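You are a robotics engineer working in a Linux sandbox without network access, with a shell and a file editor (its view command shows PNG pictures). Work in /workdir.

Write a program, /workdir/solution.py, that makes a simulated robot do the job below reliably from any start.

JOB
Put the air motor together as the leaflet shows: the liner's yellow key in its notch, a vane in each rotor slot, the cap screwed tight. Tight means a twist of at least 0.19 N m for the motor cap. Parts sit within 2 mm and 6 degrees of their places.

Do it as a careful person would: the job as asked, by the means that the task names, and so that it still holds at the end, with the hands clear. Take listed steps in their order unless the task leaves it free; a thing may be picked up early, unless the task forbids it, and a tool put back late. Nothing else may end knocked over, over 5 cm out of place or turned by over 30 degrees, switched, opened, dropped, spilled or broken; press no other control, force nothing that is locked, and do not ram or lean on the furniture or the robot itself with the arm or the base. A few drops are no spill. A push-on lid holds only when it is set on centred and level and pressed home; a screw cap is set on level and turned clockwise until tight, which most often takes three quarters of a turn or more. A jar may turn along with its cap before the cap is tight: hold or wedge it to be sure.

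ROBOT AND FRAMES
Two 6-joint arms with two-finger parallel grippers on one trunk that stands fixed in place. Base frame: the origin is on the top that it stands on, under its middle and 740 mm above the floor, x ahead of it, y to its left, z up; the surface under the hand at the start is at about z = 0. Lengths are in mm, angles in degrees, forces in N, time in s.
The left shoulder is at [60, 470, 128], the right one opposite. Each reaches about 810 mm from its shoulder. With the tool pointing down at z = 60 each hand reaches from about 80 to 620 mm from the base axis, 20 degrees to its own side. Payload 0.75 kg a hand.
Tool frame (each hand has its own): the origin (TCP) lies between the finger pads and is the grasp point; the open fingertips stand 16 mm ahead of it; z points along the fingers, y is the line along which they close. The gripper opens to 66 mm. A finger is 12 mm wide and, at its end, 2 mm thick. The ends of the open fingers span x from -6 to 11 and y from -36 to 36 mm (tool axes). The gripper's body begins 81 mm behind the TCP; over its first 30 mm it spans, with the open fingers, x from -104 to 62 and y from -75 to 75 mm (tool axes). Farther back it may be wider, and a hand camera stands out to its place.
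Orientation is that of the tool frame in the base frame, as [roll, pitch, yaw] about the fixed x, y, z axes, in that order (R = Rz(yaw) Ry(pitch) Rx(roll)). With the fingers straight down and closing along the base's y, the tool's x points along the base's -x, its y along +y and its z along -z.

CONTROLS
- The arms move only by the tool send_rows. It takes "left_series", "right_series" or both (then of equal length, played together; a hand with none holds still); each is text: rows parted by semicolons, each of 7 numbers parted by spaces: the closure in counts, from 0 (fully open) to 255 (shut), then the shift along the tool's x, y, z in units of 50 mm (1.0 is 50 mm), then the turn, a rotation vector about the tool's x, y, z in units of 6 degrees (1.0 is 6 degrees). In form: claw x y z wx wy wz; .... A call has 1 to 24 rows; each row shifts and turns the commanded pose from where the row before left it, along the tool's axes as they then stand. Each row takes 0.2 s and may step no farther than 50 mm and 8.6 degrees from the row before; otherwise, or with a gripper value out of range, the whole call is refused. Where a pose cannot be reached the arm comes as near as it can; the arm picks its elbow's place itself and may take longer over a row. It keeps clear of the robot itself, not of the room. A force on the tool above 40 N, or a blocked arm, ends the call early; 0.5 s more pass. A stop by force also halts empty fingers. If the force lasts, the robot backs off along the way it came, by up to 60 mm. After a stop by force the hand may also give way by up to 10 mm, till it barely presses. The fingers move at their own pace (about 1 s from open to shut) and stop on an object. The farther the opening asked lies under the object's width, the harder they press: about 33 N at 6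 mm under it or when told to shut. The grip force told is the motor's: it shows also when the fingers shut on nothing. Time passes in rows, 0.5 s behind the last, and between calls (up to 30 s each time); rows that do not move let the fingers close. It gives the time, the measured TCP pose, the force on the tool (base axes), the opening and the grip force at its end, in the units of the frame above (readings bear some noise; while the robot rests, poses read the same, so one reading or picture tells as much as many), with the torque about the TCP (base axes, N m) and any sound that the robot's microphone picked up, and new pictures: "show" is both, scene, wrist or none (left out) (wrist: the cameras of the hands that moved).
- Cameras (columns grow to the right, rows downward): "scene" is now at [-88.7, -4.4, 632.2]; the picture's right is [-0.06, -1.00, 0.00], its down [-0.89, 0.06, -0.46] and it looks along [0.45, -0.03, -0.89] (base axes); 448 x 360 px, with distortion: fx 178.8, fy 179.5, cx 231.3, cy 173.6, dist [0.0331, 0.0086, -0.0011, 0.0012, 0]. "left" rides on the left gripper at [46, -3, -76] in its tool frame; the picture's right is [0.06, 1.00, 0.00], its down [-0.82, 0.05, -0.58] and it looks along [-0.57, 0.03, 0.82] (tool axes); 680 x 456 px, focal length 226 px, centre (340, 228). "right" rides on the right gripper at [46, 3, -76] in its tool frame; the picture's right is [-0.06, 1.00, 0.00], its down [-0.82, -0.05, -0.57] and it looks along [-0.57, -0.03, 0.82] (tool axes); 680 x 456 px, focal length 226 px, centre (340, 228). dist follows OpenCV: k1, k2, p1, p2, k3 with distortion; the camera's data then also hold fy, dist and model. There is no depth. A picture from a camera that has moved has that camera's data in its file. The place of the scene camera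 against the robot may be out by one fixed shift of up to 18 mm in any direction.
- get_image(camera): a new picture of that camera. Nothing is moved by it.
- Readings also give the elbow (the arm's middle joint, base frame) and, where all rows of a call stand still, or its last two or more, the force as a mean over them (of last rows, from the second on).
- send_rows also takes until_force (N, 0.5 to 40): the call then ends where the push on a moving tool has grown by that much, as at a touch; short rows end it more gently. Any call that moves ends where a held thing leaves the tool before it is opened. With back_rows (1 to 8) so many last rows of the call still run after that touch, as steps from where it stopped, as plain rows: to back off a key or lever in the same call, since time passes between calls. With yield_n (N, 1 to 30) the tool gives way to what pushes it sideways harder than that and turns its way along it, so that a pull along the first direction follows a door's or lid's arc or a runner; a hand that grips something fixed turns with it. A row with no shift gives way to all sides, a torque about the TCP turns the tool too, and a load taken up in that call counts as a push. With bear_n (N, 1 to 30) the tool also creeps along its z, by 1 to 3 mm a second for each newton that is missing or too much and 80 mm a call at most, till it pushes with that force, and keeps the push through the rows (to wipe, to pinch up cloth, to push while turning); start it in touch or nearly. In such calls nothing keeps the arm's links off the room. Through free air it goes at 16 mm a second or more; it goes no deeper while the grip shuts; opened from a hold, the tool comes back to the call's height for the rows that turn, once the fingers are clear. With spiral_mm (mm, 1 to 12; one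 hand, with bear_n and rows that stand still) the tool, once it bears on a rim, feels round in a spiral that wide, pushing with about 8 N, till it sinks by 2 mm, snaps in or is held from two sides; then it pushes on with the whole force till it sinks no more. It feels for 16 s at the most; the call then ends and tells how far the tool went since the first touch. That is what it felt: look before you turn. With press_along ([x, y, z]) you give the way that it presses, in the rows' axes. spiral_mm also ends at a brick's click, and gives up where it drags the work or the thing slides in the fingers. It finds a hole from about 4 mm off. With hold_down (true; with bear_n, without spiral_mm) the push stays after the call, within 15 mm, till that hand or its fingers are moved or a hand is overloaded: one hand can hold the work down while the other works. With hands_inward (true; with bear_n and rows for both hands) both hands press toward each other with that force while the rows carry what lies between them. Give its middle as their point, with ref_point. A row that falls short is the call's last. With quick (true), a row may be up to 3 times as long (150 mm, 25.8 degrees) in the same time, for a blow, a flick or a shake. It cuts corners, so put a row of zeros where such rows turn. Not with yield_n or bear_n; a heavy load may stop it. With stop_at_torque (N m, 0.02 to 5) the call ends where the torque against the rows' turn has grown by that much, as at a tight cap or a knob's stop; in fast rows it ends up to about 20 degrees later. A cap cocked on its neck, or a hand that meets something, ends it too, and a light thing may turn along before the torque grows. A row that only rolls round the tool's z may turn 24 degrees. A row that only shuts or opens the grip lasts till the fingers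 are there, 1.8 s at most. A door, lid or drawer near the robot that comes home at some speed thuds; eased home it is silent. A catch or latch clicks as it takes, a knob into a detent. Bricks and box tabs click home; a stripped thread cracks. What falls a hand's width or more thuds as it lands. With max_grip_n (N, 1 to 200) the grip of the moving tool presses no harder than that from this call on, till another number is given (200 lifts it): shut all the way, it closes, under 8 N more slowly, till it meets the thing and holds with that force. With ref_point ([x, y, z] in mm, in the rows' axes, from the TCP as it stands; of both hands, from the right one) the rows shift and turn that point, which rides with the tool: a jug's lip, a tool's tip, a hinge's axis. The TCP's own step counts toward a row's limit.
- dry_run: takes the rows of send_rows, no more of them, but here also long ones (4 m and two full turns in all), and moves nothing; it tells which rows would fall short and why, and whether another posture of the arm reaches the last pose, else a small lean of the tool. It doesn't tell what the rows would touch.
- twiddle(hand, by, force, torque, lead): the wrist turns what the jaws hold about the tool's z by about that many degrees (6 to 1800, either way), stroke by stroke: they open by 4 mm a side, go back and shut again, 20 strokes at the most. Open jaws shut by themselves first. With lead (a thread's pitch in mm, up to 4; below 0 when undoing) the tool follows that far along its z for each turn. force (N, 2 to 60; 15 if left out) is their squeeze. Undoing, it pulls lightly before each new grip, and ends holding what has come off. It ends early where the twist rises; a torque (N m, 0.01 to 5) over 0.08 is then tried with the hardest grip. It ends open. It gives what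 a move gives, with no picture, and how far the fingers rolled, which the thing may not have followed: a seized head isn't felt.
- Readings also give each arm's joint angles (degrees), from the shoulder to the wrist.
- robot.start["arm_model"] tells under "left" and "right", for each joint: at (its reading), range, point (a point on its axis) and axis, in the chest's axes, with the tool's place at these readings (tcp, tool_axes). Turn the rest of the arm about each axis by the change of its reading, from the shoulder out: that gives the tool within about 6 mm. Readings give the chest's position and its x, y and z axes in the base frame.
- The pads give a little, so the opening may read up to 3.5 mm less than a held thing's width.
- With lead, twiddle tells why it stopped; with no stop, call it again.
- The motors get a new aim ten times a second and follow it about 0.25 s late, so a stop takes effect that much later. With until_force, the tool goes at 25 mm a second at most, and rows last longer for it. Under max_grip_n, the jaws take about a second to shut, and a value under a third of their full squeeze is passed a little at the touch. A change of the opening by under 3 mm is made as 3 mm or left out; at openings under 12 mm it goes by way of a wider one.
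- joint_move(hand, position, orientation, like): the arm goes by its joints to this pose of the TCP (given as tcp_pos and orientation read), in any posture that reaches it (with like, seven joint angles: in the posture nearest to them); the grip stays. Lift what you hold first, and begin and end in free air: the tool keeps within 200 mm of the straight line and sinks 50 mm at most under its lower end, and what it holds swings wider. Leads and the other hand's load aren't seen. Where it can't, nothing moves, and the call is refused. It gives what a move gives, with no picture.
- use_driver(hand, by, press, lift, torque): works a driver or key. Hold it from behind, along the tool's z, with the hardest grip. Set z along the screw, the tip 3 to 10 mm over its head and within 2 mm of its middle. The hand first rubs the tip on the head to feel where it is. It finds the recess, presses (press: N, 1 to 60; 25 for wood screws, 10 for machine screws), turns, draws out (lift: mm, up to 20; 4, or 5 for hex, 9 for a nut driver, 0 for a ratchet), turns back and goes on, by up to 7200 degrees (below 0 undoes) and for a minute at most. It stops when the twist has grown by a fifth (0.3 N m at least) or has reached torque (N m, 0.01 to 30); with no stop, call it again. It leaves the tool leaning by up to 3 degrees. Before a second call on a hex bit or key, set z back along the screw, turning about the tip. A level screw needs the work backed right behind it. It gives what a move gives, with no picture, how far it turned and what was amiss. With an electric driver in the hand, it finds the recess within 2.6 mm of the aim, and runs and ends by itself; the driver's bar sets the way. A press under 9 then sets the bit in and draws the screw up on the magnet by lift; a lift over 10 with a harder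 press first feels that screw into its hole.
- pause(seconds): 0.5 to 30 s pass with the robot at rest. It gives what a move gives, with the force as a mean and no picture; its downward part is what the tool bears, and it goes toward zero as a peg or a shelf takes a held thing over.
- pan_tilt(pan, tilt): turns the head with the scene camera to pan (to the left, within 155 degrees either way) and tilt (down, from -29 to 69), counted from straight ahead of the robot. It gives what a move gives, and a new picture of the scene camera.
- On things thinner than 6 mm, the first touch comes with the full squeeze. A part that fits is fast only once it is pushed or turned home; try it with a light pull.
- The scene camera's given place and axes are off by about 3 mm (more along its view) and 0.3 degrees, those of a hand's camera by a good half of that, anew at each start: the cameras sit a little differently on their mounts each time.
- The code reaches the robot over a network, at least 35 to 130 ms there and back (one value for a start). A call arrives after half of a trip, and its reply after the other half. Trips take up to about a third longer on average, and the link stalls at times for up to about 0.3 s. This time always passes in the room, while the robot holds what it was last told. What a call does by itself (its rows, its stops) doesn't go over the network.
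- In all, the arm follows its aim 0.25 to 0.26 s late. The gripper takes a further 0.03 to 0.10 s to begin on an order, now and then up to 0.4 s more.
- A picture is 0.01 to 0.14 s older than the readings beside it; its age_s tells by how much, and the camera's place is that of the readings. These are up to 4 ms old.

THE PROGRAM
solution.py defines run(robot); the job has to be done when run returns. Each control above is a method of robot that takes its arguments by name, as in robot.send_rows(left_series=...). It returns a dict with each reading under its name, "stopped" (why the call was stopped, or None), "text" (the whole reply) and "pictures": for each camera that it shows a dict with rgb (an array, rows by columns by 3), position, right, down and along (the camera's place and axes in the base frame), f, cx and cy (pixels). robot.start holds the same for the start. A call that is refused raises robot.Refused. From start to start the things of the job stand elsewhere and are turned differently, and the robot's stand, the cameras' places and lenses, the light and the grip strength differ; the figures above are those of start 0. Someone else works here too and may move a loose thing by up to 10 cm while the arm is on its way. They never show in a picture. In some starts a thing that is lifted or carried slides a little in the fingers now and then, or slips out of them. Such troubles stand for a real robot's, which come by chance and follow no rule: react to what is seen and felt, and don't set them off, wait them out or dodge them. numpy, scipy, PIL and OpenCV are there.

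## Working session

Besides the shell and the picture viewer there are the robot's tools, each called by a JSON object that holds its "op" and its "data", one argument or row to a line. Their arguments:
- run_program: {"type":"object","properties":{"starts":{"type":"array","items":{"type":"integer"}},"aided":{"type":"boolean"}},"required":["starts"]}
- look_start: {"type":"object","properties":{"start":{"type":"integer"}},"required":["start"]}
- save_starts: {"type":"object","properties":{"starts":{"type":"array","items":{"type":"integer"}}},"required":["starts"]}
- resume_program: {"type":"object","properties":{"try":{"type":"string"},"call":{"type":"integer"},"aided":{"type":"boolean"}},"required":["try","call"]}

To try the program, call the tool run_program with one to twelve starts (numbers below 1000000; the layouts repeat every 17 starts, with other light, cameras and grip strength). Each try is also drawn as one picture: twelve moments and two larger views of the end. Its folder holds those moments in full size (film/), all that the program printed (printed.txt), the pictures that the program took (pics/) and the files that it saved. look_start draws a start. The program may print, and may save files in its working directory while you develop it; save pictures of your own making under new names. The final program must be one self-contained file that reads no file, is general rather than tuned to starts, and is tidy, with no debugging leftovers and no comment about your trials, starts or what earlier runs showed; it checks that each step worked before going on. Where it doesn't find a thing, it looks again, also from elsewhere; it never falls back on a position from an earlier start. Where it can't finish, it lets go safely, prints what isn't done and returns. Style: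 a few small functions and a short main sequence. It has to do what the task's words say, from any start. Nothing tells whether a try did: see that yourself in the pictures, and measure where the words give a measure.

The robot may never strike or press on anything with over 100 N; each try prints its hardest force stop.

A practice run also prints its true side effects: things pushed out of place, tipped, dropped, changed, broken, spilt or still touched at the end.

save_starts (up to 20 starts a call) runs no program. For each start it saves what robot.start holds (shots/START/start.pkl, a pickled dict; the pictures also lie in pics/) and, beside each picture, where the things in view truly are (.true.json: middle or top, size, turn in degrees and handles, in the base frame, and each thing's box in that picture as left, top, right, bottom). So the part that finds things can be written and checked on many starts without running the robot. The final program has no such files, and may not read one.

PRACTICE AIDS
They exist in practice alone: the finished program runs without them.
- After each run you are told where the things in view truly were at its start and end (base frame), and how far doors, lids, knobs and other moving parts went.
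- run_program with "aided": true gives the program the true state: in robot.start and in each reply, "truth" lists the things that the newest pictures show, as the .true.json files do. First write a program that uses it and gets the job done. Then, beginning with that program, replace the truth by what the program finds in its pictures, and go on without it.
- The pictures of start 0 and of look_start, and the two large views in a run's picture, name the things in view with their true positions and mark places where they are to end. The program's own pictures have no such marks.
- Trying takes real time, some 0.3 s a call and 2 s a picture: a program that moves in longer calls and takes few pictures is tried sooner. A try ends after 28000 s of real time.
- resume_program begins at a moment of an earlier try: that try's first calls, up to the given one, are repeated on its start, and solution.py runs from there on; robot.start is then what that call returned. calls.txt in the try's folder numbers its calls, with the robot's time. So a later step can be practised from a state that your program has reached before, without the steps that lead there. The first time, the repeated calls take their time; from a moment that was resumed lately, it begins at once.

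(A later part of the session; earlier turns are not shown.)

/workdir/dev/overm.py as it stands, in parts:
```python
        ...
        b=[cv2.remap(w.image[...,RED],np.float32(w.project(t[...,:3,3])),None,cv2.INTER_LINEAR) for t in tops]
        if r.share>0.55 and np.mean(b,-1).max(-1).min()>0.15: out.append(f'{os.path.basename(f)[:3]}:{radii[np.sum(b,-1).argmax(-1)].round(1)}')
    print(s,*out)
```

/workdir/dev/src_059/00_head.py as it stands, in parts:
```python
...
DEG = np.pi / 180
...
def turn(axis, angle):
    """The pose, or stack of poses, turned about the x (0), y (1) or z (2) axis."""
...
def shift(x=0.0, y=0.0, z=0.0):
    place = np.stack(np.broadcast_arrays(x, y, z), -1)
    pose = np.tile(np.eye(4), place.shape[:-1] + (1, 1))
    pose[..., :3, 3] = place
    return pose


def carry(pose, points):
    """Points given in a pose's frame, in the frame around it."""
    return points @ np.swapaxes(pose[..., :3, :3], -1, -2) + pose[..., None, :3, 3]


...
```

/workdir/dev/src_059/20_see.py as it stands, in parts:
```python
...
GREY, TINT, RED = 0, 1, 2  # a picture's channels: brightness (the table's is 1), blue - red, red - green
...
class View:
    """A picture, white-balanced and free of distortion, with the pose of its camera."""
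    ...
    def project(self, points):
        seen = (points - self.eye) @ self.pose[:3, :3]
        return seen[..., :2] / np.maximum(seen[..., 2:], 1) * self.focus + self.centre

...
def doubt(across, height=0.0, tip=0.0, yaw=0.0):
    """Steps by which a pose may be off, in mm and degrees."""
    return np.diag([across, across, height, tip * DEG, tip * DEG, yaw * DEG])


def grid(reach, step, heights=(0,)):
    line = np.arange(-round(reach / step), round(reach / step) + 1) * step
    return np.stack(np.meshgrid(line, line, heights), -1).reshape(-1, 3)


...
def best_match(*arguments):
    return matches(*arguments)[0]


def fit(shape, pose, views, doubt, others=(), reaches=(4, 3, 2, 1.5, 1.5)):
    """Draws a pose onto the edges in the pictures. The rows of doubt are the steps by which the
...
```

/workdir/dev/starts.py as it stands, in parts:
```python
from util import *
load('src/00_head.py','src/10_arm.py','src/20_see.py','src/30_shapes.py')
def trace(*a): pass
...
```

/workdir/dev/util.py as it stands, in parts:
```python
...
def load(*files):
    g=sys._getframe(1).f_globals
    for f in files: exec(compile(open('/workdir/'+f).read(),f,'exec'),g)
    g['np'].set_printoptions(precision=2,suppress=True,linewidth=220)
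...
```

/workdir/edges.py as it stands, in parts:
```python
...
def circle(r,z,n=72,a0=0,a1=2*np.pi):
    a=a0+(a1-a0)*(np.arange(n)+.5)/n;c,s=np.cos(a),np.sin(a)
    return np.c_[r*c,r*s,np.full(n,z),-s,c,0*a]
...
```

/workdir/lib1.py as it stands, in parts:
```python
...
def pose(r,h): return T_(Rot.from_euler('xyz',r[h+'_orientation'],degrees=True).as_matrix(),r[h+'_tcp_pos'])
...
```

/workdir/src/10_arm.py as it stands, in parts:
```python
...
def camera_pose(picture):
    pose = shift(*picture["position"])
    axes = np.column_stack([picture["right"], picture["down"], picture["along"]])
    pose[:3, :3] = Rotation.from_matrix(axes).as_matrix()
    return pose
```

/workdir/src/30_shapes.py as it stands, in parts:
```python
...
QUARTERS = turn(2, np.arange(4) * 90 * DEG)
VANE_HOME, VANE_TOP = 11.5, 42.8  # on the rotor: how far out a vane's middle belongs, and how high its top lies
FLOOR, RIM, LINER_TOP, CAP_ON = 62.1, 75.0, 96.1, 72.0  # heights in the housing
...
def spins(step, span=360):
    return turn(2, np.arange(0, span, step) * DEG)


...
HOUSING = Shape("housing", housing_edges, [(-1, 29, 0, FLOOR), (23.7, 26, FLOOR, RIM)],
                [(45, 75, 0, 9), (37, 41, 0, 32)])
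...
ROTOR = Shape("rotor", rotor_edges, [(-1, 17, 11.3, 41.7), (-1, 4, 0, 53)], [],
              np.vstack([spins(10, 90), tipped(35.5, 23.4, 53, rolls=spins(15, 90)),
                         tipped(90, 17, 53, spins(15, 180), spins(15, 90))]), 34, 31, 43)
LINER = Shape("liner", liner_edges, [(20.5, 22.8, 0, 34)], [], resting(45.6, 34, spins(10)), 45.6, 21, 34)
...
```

```bash
cd /workdir && python3 - <<'E'
import glob,json,os,numpy as np
fs=sorted(glob.glob('runs/069_start323/pics/*.json'),key=lambda f:int(os.path.basename(f).split('_')[0]))
P=np.array([345,-50,95.])
for f in fs:
    n=int(os.path.basename(f).split('_')[0])
    if 455<=n<=700:
        j=json.load(open(f));v=P-j['position']
        print(os.path.basename(f)[:-5],np.round(v),np.round(j['along'],2))
E
grep -n "def " solution.py | sed -n '1,200p'
```

```text
456_left [  -0.  -52. -103.] [-0.08 -0.84 -0.53]
462_right [  -5.    4. -132.] [ 0.2  -0.27 -0.94]
467_right [  17.   22. -180.] [ 0.39 -0.08 -0.92]
502_right [  -6.    0. -114.] [ 0.17 -0.29 -0.94]
508_right [  17.   22. -180.] [ 0.39 -0.09 -0.92]
544_right [  -6.    1. -116.] [ 0.18 -0.29 -0.94]
549_right [  17.   22. -179.] [ 0.39 -0.08 -0.92]
580_right [  -7.    2. -113.] [ 0.17 -0.29 -0.94]
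581_scene [ 427.  -73. -547.] [ 0.54  0.16 -0.83]
586_right [ 30. 242. -73.] [ 0.7   0.42 -0.57]
590_right [-36.  90. -73.] [ 0.1  -0.78 -0.62]
594_right [-139.  251.  -74.] [-0.63  0.57 -0.53]
599_right [-26. 212. -67.] [ 0.5   0.27 -0.82]
608_right [-21. 204. -14.] [ 0.5   0.27 -0.82]
622_right [-21. 202. -30.] [ 0.51  0.26 -0.82]
631_left [ -13. -269. -260.] [ 0.64  0.07 -0.77]
633_left [ 114. -266. -256.] [ 0.64  0.06 -0.77]
635_left [ 246. -265. -260.] [ 0.65  0.02 -0.76]
638_left [ 215. -272. -268.] [ 0.27  0.06 -0.96]
641_right [  -9.  183. -273.] [ 0.54  0.   -0.84]
643_right [ 117.  176. -267.] [ 0.52 -0.02 -0.86]
645_right [ 250.  174. -271.] [ 0.51 -0.04 -0.86]
647_right [ 216.  179. -289.] [ 0.13 -0.01 -0.99]
649_scene [ 427.  -73. -547.] [ 0.54  0.16 -0.83]
653_right [ 21. 248. -73.] [ 0.72  0.4  -0.58]
657_right [-50.  98. -74.] [ 0.08 -0.78 -0.62]
661_right [-147.  262.  -73.] [-0.62  0.59 -0.52]
666_right [-30. 199. -68.] [ 0.55 -0.02 -0.84]
674_right [-28. 192. -16.] [ 0.54 -0.03 -0.84]
688_right [-27. 190. -32.] [ 0.54 -0.03 -0.84]
692_right [  41.   46. -168.] [ 0.48  0.28 -0.83]
699_right [  41.   27. -115.] [ 0.5   0.29 -0.82]
26:def turn(axis, angle):
36:def shift(x=0.0, y=0.0, z=0.0):
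43:def carry(pose, points):
48:def nudged(pose, step):
56:def gap(goal, pose):
62:def wrapped(angle, period=2 * np.pi):
66:def tilt(pose):
70:def aslant(pose, degrees=11.5):
74:def downward(yaw, lean=0.0):
90:    def __init__(self, robot, side):
103:    def find_mount(self, picture):
111:    def links(self, q):
118:    def angles(self, pose):
130:    def read_pose(self):
135:    def joints(self):
140:    def width(self):
143:    def tool(self, q=None, bias=None):
149:    def camera(self, q=None, bias=None):
153:    def solve(self, pose):
157:    def swing(self, q):
171:    def play(self, aims, **options):
178:    def reachable(self, q):
183:    def note(self, aim, reading):
189:    def grip(self, width):
193:    def slide(self, move, pace=15.0):
200:    def backed(self, pose, degrees):
206:    def sag(self):
210:    def ease(self, goal, point, press=9.0):
222:    def lift(self, height):
233:    def wiggle(self, twist):
240:    def roll(self, angle):
246:    def look(self):
255:def within_limits(q, margin=0.0):
259:def camera_pose(picture):
279:    def __init__(self, picture, pose, white):
291:    def project(self, points):
295:    def cover(self, outline, margin):
301:    def pixels(self, spots):
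306:    def normals(self, points, tangents):
313:    def seek(self, spots, normals, kinds, reach):
330:    def slopes(self, blur):
337:def edge(points, tangents, kind):
343:def moved(rows, pose):
347:def line(a, b, kind, count=12):
352:def outline(corners, kind, count=12):
356:def rectangle(x, y, z, kind, count=16):
360:def ring(eye, radius, z, kind, half=0, x=0.0):
369:def flanks(eye, radius, bottom, top, kind):
377:def drum(eye, bottom, top, kind):
384:def cuboid(eye, xs, ys, zs, kind, pace=1.5):
392:def inside(shape, points, margin):
404:def visible_edges(shape, pose, view, others, every=1):
417:def search(shape, guesses, shifts, view, blur, others=()):
432:def doubt(across, height=0.0, tip=0.0, yaw=0.0):
437:def grid(reach, step, heights=(0,)):
442:def matches(shape, guesses, shifts, views, blur, others=()):
448:def best_match(*arguments):
452:def fit(shape, pose, views, doubt, others=(), reaches=(4, 3, 2, 1.5, 1.5)):
486:def housing_edges(eye):
495:def slot_edges(eye):
510:def rotor_edges(eye):
518:def key_edges(eye):
522:def liner_edges(eye):
530:def plate_edges(eye):
535:def cap_edges(eye):
539:def vane_edges(eye):
543:def block_edges(eye):
547:def finger_edges(width):
557:def finger_outline(width, side):
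562:def spins(step, span=360):
566:def tipped(angle, height, length, yaws=spins(15), rolls=np.eye(4)):
571:def resting(width, length, yaws):
576:def centre(shape):
580:def turned_over(shape):
609:def hover(arm, pose):
617:def rise(arm):
623:def park(arm):
631:def scene_view(robot, offset=(0, 0, 0)):
636:def adjust(arms, housing):
638:    def errors(values):
650:def bearing(arm, point):
654:def viewpoints(arm, point, yaw, lean, distance):
661:def sight_housing(arm, housing, *side):
677:def calibrate(bench):
708:    def __init__(self, shape, pose=None):
714:    def __iter__(self):
721:    def __init__(self, robot):
730:    def things(self, *without):
734:    def nearest_arm(self, point):
737:    def loose(self, things):
741:def cells(points):
747:def bare_table(view):
758:def covered_cells(views):
764:def depth(cells):
769:def footprints(things, margin):
774:def islands(covered, known, shifts):
788:def nearest_views(views, spot):
793:def pick_out(bench, thing, covered, known, views):
809:def count_vanes(bench, views):
822:def read_table(bench, scene, views):
835:def survey(bench):
848:def all_in_place(bench):
867:def midpoint(thing):
871:def middle(thing):
876:def on_table(thing):
880:def hand_points(width):
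890:def collides(bench, points, margin, without):
898:def crowding(bench, arm, q, width, without):
911:def effort(bench, arm, poses, width, without):
923:def detour(arm, poses):
929:def opening(width):
933:def uphill(pose):
938:def side_grips(shape, pose):
950:def end_grips(shape, pose):
958:def plan(bench, thing, start, goals):
973:def goal_effort(bench, arm, thing, poses, width):
977:def best_goal(bench, thing, goals):
986:def roomy_spots(bench, thing):
996:def roomy_moves(bench, thing):
1000:def stopovers(bench, thing, goals):
1007:def travel(bench, arm, goal):
1019:def run_down(arm, gate, point):
1028:def move_along(things, pose):
1036:def sight_block(bench, view, reach):
1044:def sight_motor(bench, view, *held):
1060:def lose(thing, why):
1067:def accept(thing, seen, least):
1073:def look_around(bench, point):
1086:def likeliest(shape, guesses, shifts, views, others):
1098:def inspect(bench, thing):
1116:def sight(bench, arm, thing, reach):
1127:def sight_held(bench, thing):
1147:def seated(bench, arm, thing):
1160:def holds(arm, width):
1164:def find(bench, thing):
1172:def just_above(thing, grip):
1178:def approach(bench, thing, goals):
1194:def close_in(bench, arm, thing, grip):
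1205:def take(bench, thing, goals):
1229:def seats(bench, thing):
1244:def line_up(bench, thing):
1260:def lower(bench, thing, pose, tolerance=3):
1273:def let_go(thing, pose):
1279:def set_down(bench, thing, pose):
1289:def put_back(bench, things):
1298:def relocate(bench, thing, moves):
1303:def make_room(bench, thing):
1313:def fetch(bench, thing, goals):
1321:def tip(bench, thing, angle):
1331:def install(bench, thing):
1355:def easiest(bench, poses, width, dislike=0):
1364:def vane_radii(bench):
1380:def fingertip_touch(bench, quarter, radius):
1390:def draw_in(bench, quarter, radius):
1408:def settle_vanes(bench):
1420:def stroke(bench, arm, grip):
1429:def turn_cap(arm, cap, start, end):
1447:def screw_tight(bench, cap):
1469:def withdraw(bench):
1483:def insist(bench, step, *arguments, tries=12):
1502:def run(robot):
```

```bash
cd /workdir && sed -e "s/if r.share>0.55 and np.mean(b,-1).max(-1).min()>0.15: out.append(f'{os.path.basename(f)\[:3\]}:/out.append(f'{os.path.basename(f)[:3]} share {r.share:.2f} red {np.mean(b,-1).max(-1).round(2)}:/" dev/overm.py > dev/overm_all.py && python3 dev/overm_all.py 069 323 301; python3 dev/over.py 069 323; sed -n 1355,1420p solution.py
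```

```text
323 462 share 0.68 red [0.32 0.33 0.32 0.29]:[11.8 11.6 11.8 13.8] 502 share 0.64 red [0.33 0.35 0.33 0.27]:[12.  11.8 11.5 13.6] 544 share 0.63 red [0.34 0.35 0.32 0.28]:[12.1 11.9 11.5 13.5] 580 share 0.48 red [0.35 0.35 0.34 0.28]:[12.9 12.7 12.4 13.8]
def easiest(bench, poses, width, dislike=0):
    """The arm that gets most easily to one of these poses over the motor, and the number of that pose."""
    costs = np.array([effort(bench, arm, poses, width, bench.fitted) + detour(arm, poses) for arm in bench.arms])
    if np.isinf(costs.min()):
        raise Trouble("no hand can get at the vanes")
    side, number = np.unravel_index((costs + dislike).argmin(), costs.shape)
    return bench.arms[side], number


def vane_radii(bench):
    """How far the middle of each vane lies from the rotor's axis, by its brown top as seen from straight above."""
    poses = bench.housing.pose @ shift(z=LINER_TOP + 125) @ spins(15) @ downward(0, -12 * DEG) @ shift(-46, 0, 76)
    arm, number = easiest(bench, poses, OPEN)
    arm.grip(OPEN)
    travel(bench, arm, poses[number])
    view = arm.look()
    sight_motor(bench, view)
    seen = fit(ROTOR, bench.rotor.pose, [view], doubt(0.7, 0.3, 0.1, 5), bench.things(bench.rotor))
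    radii = VANE_HOME + np.arange(-1, 4.5, 0.1)
    tops = seen.pose @ QUARTERS[:, None, None] @ shift(radii[:, None] + np.linspace(-4.6, 4.6, 24), 0, VANE_TOP)
    brown = [cv2.remap(view.image[..., RED], np.float32(view.project(top[..., :3, 3])), None, cv2.INTER_LINEAR)
             for top in tops]
    return radii[np.sum(brown, -1).argmax(-1)]


def fingertip_touch(bench, quarter, radius):
    """An arm, its pose on the rotor and the corner of its shut fingertips that then presses near a vane's outer end.
    Pressed anywhere else, the vane would tip instead of sliding."""
    leans = np.array([8, 14, 20, -20, -26]).repeat(2) * DEG
    spots = quarter @ shift(radius + np.where(leans > 0, 4.8, 3.3), 0, VANE_TOP)
    touches = spots @ turn(1, leans) @ shift(-5 * np.sign(leans)) @ downward([0, np.pi] * 5) @ inv(PAD)
    arm, number = easiest(bench, bench.rotor.pose @ touches, 0, 6 * (leans < 0))
    return arm, touches[number], inv(touches[number]) @ spots[number, :, 3]


def draw_in(bench, quarter, radius):
    """Sets the shut fingertips on a vane and draws it into its slot."""
    arm, touch, corner = fingertip_touch(bench, quarter, radius)
    arm.grip(OPEN)
    travel(bench, arm, arm.backed(shift(z=14) @ bench.rotor.pose @ touch, RUN_UP))
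    sight_motor(bench, arm.look())
    touch, slot = bench.rotor.pose @ touch, bench.rotor.pose @ quarter
    arm.grip(0)
    run_down(arm, shift(z=14) @ touch, corner)
    lag = arm.aim - arm.joints()
    arm.ease(shift(z=-3) @ touch, corner, 3)
    for _ in range(9):
        if slot[:, 0] @ (touch - arm.tool()) @ corner < radius - VANE_HOME + 1:
            arm.slide(-1.5 * slot[:3, 0])
    arm.play([arm.joints() + lag])
    arm.lift(30)


def settle_vanes(bench):
    """Vanes bounce as they land, and one that has slid outward is drawn back in: well in, if it will go."""
    for limit in VANE_HOME + np.array([1.3, 1.3, 1.3, 1.3, 1.4, 1.5, 1.7, 1.9]):
        radii = vane_radii(bench)
        if radii.max() <= limit:
            return
        insist(bench, draw_in, QUARTERS[radii.argmax()], radii.max(), tries=2)
    raise Trouble("a vane stays too far out")


# ------------------------------------------------------------------ screwing the cap

def stroke(bench, arm, grip):
```

View /workdir/view/a.png

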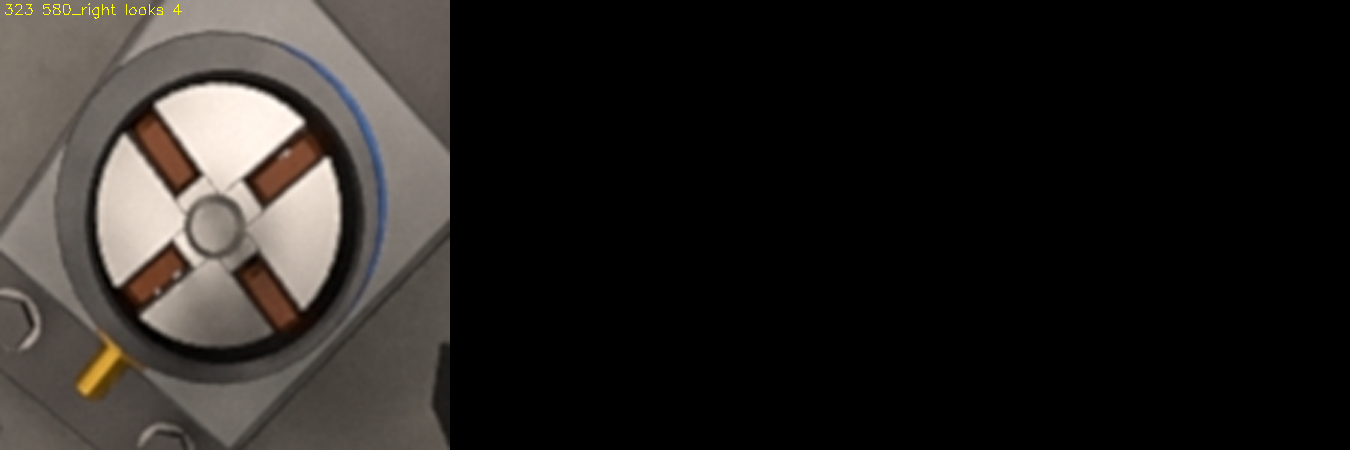

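```bash
cd /workdir && sed -n 486,545p solution.py && grep -n "^VANE\|^FLOOR\|^LINER_TOP\|^ROTOR\|^QUARTERS" solution.py && cat > dev/overm2.py <<'E'
"""overm2.py DIR PICS...: vane radii from single overhead pictures, rotor fitted freely from several heights"""
from util import *
load('src/00_head.py','src/10_arm.py','src/20_see.py','src/30_shapes.py')
import os,sys
H={0:(345,-50),1:(345,50),2:(295,0),3:(295,0),4:(195,-100),5:(195,50),6:(295,-50),7:(345,-50),8:(145,0),9:(245,0),10:(245,0),11:(245,50),12:(245,0),13:(345,50),14:(245,50),15:(245,-100),16:(295,-100)}
d=sys.argv[1];s=int(d.rstrip('/').split('start')[1]);P=np.array([*H[s%17],95.]);ims=[]
for name in sys.argv[2:]:
    f=f'{d}/pics/{name}.png';j=json.load(open(f[:-3]+'json'))
    j['rgb']=cv2.imread(f)[...,::-1];w=View(j,camera_pose(j),np.median(j['rgb'][:150],(0,1)))
    h=best_match(HOUSING,[shift(*P[:2])@turn(2,a*DEG) for a in(-6,-3,0,3,6)],grid(24,2,(-8,0,8)),[w],2)[1]
    h=fit(HOUSING,h,[w],doubt(8,8,4,6),reaches=(6,6,4,3,2,1.5,1.5)).pose
    best=None
    for dz in (-9,-6,-3,0,3,6,9):
        hh=h@shift(z=dz);o=[(LINER,hh@shift(z=FLOOR))]
        g=best_match(ROTOR,hh@shift(z=FLOOR-9.8)@spins(3,90),grid(4,1),[w],1.2,o)[1]
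        r=fit(ROTOR,g,[w],doubt(2,3,0.5,5),o)
        if best is None or r.share>best.share: best=r
    r=best
    radii=np.arange(10,16,.1);tops=r.pose@QUARTERS[:,None,None]@shift(radii[:,None]+np.linspace(-4.6,4.6,24),0,VANE_TOP)
    b=[cv2.remap(w.image[...,RED],np.float32(w.project(t[...,:3,3])),None,cv2.INTER_LINEAR) for t in tops]
    print(name,f'share {r.share:.2f}',radii[np.sum(b,-1).argmax(-1)].round(1))
    g=np.arange(-22,22,.1);X,Y=np.meshgrid(g,-g)
    pts=carry(r.pose,np.stack([X,Y,X*0+VANE_TOP],-1).reshape(-1,3))
    im=cv2.remap(np.ascontiguousarray(j['rgb'][...,::-1]),np.float32(w.project(pts)).reshape(440,440,2),None,cv2.INTER_CUBIC)
    for rad,col in((6.5,(0,255,0)),(8.5,(0,255,255))): cv2.circle(im,(220,220),int(rad*10),col,1)
    cv2.putText(im,name,(3,14),0,0.5,(0,255,255),1);ims.append(im)
cv2.imwrite('view/a.png',np.hstack(ims))
E
python3 dev/overm2.py runs/069_start323 462_right 502_right 544_right 580_right
```

```text
def housing_edges(eye):
    body = np.vstack([ring(eye, 29.1, 33.5, BLUE), flanks(eye, 29, 32, 62, BLUE), ring(eye, 29.3, 61.7, BLUE, -1),
                      ring(eye, 26.05, RIM, BLUE, -1), ring(eye, 23.75, RIM, NOT_BLUE, 1),
                      ring(eye, 22.7, FLOOR, NOT_BLUE, -1), ring(eye, 5.05, 61.7, DARK)])
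    at_notch = (body[:, 0] < -15) & (np.abs(body[:, 1]) < 7) & (body[:, 2] > 60)
    return np.vstack([rectangle(44.7, 74.5, 9.2, EITHER), moved(rectangle(36.9, 41.1, 32.5, EITHER), shift(-0.5)),
                      body[~at_notch]])


def slot_edges(eye):
    """The dark slot along x: its lips down the rotor's side, and its bevelled mouth at the end in view."""
    up = np.sign(eye[2] - 26.5)
    rows = []
    for side in (1, -1):
        if eye[0] > 17 + 0.15 * abs(eye[1]):
            rows.append(line(*[(16.95, side * 1.7, 41.5), (16.95, side * 1.7, 11.5)][::-side], DARK, 14))
        height = up * (eye[2] - 26.5) - 16.5
        shows = height > 1.7 * (side * eye[1] - 2.7)
        for half, z, kind in [(1.7, 15, DARK), (2.7, 16.7, EITHER)] if shows else [(2.7, 16.7, DARK)]:
            ends = [(x, side * half, 26.5 + up * z) for x in (7, 17)]
            rows.append(line(*ends[::-int(side * up)], kind, 6))
    return np.vstack(rows)


def rotor_edges(eye):
    rims = np.vstack([ring(eye, 17, 43.2, EITHER), ring(eye, 17, 9.8, EITHER)])
    slots = [moved(slot_edges(eye @ quarter[:3, :3]), quarter) for quarter in QUARTERS]
    return np.vstack([rims[np.abs(rims[:, :2]).min(1) > 3], flanks(eye, 17, 10, 43, EITHER), *slots,
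                      flanks(eye, 3.95, 43, 52, EITHER), flanks(eye, 3.95, 1, 10, EITHER),
                      ring(eye, 2.9, 53, EITHER), ring(eye, 2.9, 0, EITHER)])


def key_edges(eye):
    return cuboid(eye, (-25.8, -22.7), (-3.5, 3.5), (0.9, 13), WARM, 0.7)


def liner_edges(eye):
    up = np.sign(eye[2] - 17)
    body = np.vstack([drum(eye, (22.7, 0), (23.0, 33.4), DARK), ring(eye, 19.75, 17 + 15.3 * up, DARK, -1, ECCENTRIC),
                      ring(eye, 19.7, 17 + 17 * up, EITHER, 1, ECCENTRIC)])
    at_key = (body[:, 0] < -20) & (np.abs(body[:, 1]) < 5) & (body[:, 2] < 13)
    return np.vstack([body[~at_key], key_edges(eye)])


def plate_edges(eye):
    return np.vstack([drum(eye, (22.45, 0), (22.7, 9.6), WARM),
                      ring(eye, 11.1, 10.1, BLUE), ring(eye, 11.1, -0.1, BLUE)])


def cap_edges(eye):
    return np.vstack([drum(eye, (29.4, 0.7), (29.2, 43), BLUE), ring(eye, 7.95, 43.4, EITHER)])


def vane_edges(eye):
    return cuboid(eye, (-4.85, 4.85), (-1.4, 1.4), (0, 33), BROWN, 0.7)


def block_edges(eye):
    return rectangle(25, 105, 15, (GREY, -1), 30)

481:QUARTERS = turn(2, np.arange(4) * 90 * DEG)
482:VANE_HOME, VANE_TOP = 11.5, 42.8  # on the rotor: how far out a vane's middle belongs, and how high its top lies
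483:FLOOR, RIM, LINER_TOP, CAP_ON = 62.1, 75.0, 96.1, 72.0  # heights in the housing
590:ROTOR = Shape("rotor", rotor_edges, [(-1, 17, 11.3, 41.7), (-1, 4, 0, 53)], [],
595:VANE = Shape("vane", vane_edges, [], [(5, 1.5, 0, 33)], None, 3, 24, 33)
462_right share 0.68 [11.8 11.6 11.9 13.8]
502_right share 0.66 [11.8 11.7 11.6 13.5]
544_right share 0.64 [12.  11.8 11.5 13.3]
580_right share 0.65 [11.8 11.7 11.5 12.6]
```

View /workdir/view/a.png

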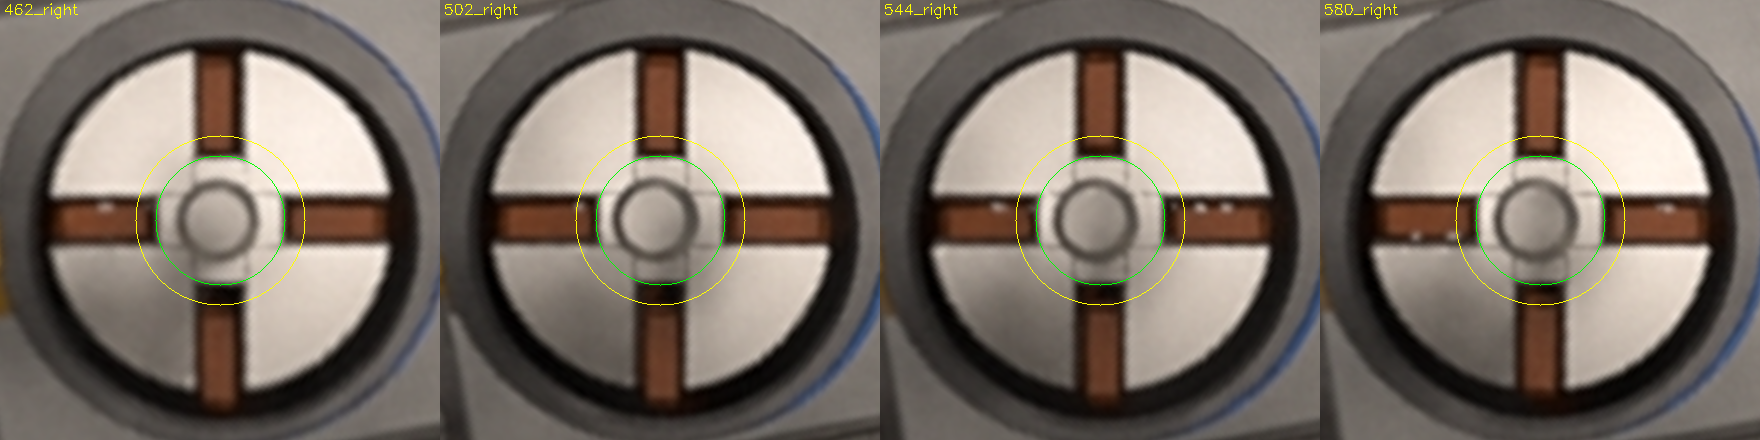

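```bash
cd /workdir && ls -d runs/06[789]_start* | xargs -n1 basename | tr '\n' ' '; echo; for r in 067 068 069; do python3 dev/overm_all.py $r | awk '{n=split($0,a," [0-9][0-9][0-9] share "); print $1, "last: share", a[n]}'; done
```

```text
067_start1014 067_start1015 067_start1022 067_start1024 067_start1025 067_start1026 067_start1030 067_start1035 067_start1036 067_start1038 067_start1039 067_start295 068_start302 068_start303 068_start304 068_start305 068_start306 068_start307 068_start308 068_start309 068_start310 068_start311 068_start312 068_start313 069_start314 069_start315 069_start316 069_start317 069_start318 069_start319 069_start320 069_start321 069_start322 069_start323 069_start324 069_start325 
295 last: share 0.71 red [0.31 0.28 0.3  0.3 ]:[12.7 12.1 12.4 12.3]
1014 last: share 0.68 red [0.34 0.35 0.38 0.31]:[12.7 11.9 12.7 12.1]
1015 last: share 0.61 red [0.3  0.27 0.3  0.29]:[12.4 11.2 11.8 11.5]
1022 last: share 0.70 red [0.33 0.37 0.34 0.3 ]:[11.8 11.8 12.  11.9]
1024 last: share 0.68 red [0.33 0.31 0.34 0.25]:[12.3 12.4 12.1 11.9]
1025 last: share 0.71 red [0.3  0.32 0.32 0.23]:[12.6 11.6 12.3 12.6]
1026 last: share 0.69 red [0.32 0.27 0.31 0.27]:[12.5 11.6 11.8 12.3]
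1030 last: share 0.25 red [0.05 0.37 0.34 0.29]:[11.7 11.4 10.  15.6]
1035 last: share 0.68 red [0.32 0.31 0.31 0.31]:[12.1 12.3 11.9 11.7]
1036 last: share 0.68 red [0.34 0.31 0.34 0.31]:[11.9 11.6 12.  11.6]
1038 last: share 0.73 red [0.3  0.31 0.33 0.3 ]:[12.  12.2 12.2 12.2]
1039 last: share 0.69 red [0.32 0.34 0.32 0.27]:[11.7 11.4 12.  11.9]
302 last: share 0.69 red [0.31 0.26 0.31 0.31]:[12.5 11.8 11.7 11.9]
303 last: share 0.68 red [0.3  0.32 0.32 0.3 ]:[12.  12.  12.8 11.5]
304 last: share 0.69 red [0.33 0.31 0.34 0.31]:[12.8 11.5 11.7 11.9]
305 last: share 0.68 red [0.32 0.33 0.34 0.32]:[11.5 12.  11.7 11.7]
306 last: share 0.68 red [0.31 0.34 0.32 0.29]:[12.5 11.9 12.3 12.5]
307 last: share 0.68 red [0.33 0.32 0.33 0.27]:[12.1 12.2 12.4 11.3]
308 last: share 0.69 red [0.33 0.28 0.33 0.33]:[12.4 11.6 12.1 11.7]
309 last: share 0.69 red [0.32 0.28 0.33 0.31]:[12.3 11.6 12.1 12. ]
310 last: share 0.68 red [0.32 0.32 0.31 0.32]:[12.3 11.9 11.9 11.8]
311 last: share 0.15 red [ 0.08 -0.26 -0.32 -0.24]:[13.1 10.  10.  14.7]
312 last: share 0.68 red [0.31 0.3  0.29 0.29]:[12.6 12.  11.6 12.2]
313 last: share 0.68 red [0.35 0.29 0.32 0.32]:[12.4 12.2 12.4 12. ]
314 last: share 0.69 red [0.33 0.33 0.35 0.29]:[11.9 12.1 12.3 12.1]
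315 last: share 0.70 red [0.34 0.37 0.35 0.3 ]:[11.6 11.9 11.9 11.7]
316 last: share 0.70 red [0.32 0.36 0.35 0.29]:[12.  11.9 11.7 11.5]
317 last: share 0.68 red [0.33 0.34 0.34 0.29]:[12.5 12.4 11.7 12.7]
318 last: share 0.63 red [0.32 0.35 0.35 0.3 ]:[11.5 12.2 12.9 12.3]
319 last: share 0.68 red [0.29 0.27 0.33 0.29]:[11.6 12.  11.8 11.8]
320 last: share 0.68 red [0.31 0.32 0.33 0.31]:[11.9 11.8 11.7 12.1]
321 last: share 0.45 red [0.23 0.3  0.33 0.22]:[12.  12.2 13.8 14. ]
322 last: share 0.68 red [0.31 0.31 0.33 0.32]:[11.8 11.9 11.9 11.7]
323 last: share 0.48 red [0.35 0.35 0.34 0.28]:[12.9 12.7 12.4 13.8]
324 last: share 0.69 red [0.28 0.33 0.35 0.33]:[11.7 11.7 11.8 11.9]
325 last: share 0.63 red [0.3  0.32 0.31 0.28]:[12.6 11.7 11.6 12.2]
```

```bash
cd /workdir && python3 dev/overm_all.py 067 1030; python3 dev/overm_all.py 068 311; python3 dev/overm_all.py 069 321; python3 dev/over.py 067 1030; cp view/a.png view/o1.png; python3 dev/over.py 068 311; cp view/a.png view/o2.png; python3 dev/over.py 069 321; cp view/a.png view/o3.png; python3 -c "
import cv2,numpy as np
cv2.imwrite('view/a.png',np.hstack([cv2.imread(f'view/o{i}.png')[:,:450] for i in (1,2,3)]))"
```

```text
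1030 453 share 0.69 red [0.33 0.33 0.33 0.29]:[12.5 12.2 12.3 11.8] 510 share 0.15 red [0.07 0.38 0.36 0.08]:[10.  11.8 12.3 15.9] 523 share 0.25 red [0.05 0.37 0.34 0.29]:[11.7 11.4 10.  15.6]
311 521 share 0.69 red [0.28 0.33 0.31 0.23]:[11.4 11.8 11.7 11.8] 755 share 0.15 red [ 0.08 -0.26 -0.32 -0.24]:[13.1 10.  10.  14.7]
321 394 share 0.21 red [0.   0.05 0.02 0.01]:[10.6 10.  10.  10. ] 414 share 0.35 red [0.17 0.26 0.   0.01]:[12.3 11.2 13.  10.1] 483 share 0.67 red [0.28 0.26 0.32 0.29]:[11.7 12.  12.8 11.8] 517 share 0.45 red [0.23 0.3  0.33 0.22]:[12.  12.2 13.8 14. ]
```

View /workdir/view/a.png

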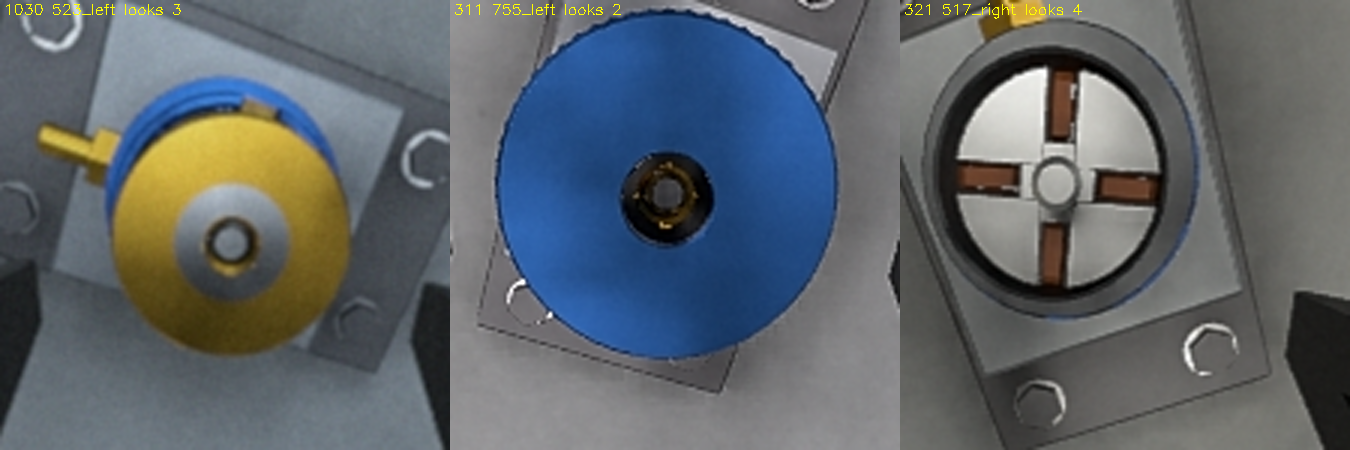

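```bash
cd /workdir && python3 dev/overm2.py runs/069_start321 483_right 517_right; cmp solution.py dev/final_064.py && echo same
```

```text
483_right share 0.68 [11.7 11.9 12.8 11.7]
517_right share 0.64 [11.6 11.8 11.9 11.9]
same
```

View /workdir/view/a.png

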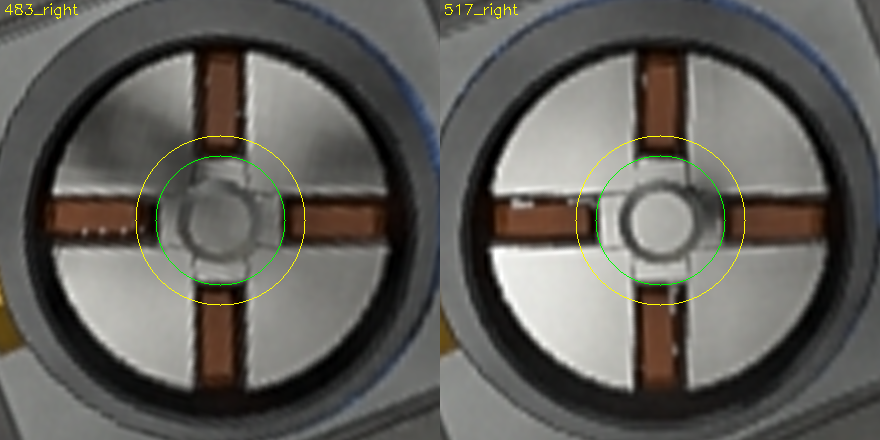

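```bash
cd /workdir && for d in runs/06[789]_start*; do grep -H -v "^The air motor is together" $d/printed.txt | sed 's#runs/##; s#/printed.txt##' | cut -c1-170; done; echo; grep -l "The air motor is together" runs/06[789]_start*/printed.txt | wc -l
```

```text
067_start1015:Trouble: the vane does not go in.
067_start1024:Trouble: the rotor is not where it was.
067_start1035:Trouble: the right arm was stopped in row 4 (right hand): the held thing left the tool; the commanded pose is now the measured one.
067_start1035:Trouble: the rotor is not where it was.
067_start1036:Trouble: the cap is not where it was.
068_start304:Trouble: the right arm was stopped in row 6 (right hand): the held thing left the tool; the commanded pose is now the measured one.
068_start307:Trouble: the rotor is not where it was.
068_start309:Trouble: the liner is not where it was.
068_start311:Trouble: the left arm was stopped in row 7 (left hand): the held thing left the tool; the commanded pose is now the measured one.
068_start311:Trouble: the left arm was stopped in row 6 (left hand): the held thing left the tool; the commanded pose is now the measured one.
069_start314:Trouble: the right arm was stopped in row 6 (right hand): the held thing left the tool; the commanded pose is now the measured one.
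069_start318:Trouble: the liner did not sit right.
069_start323:Trouble: the right arm was stopped in row 4 (right hand): the held thing left the tool; the commanded pose is now the measured one.
069_start324:Trouble: the cap is not where it was.
069_start325:Trouble: the vane does not go in.

36
```

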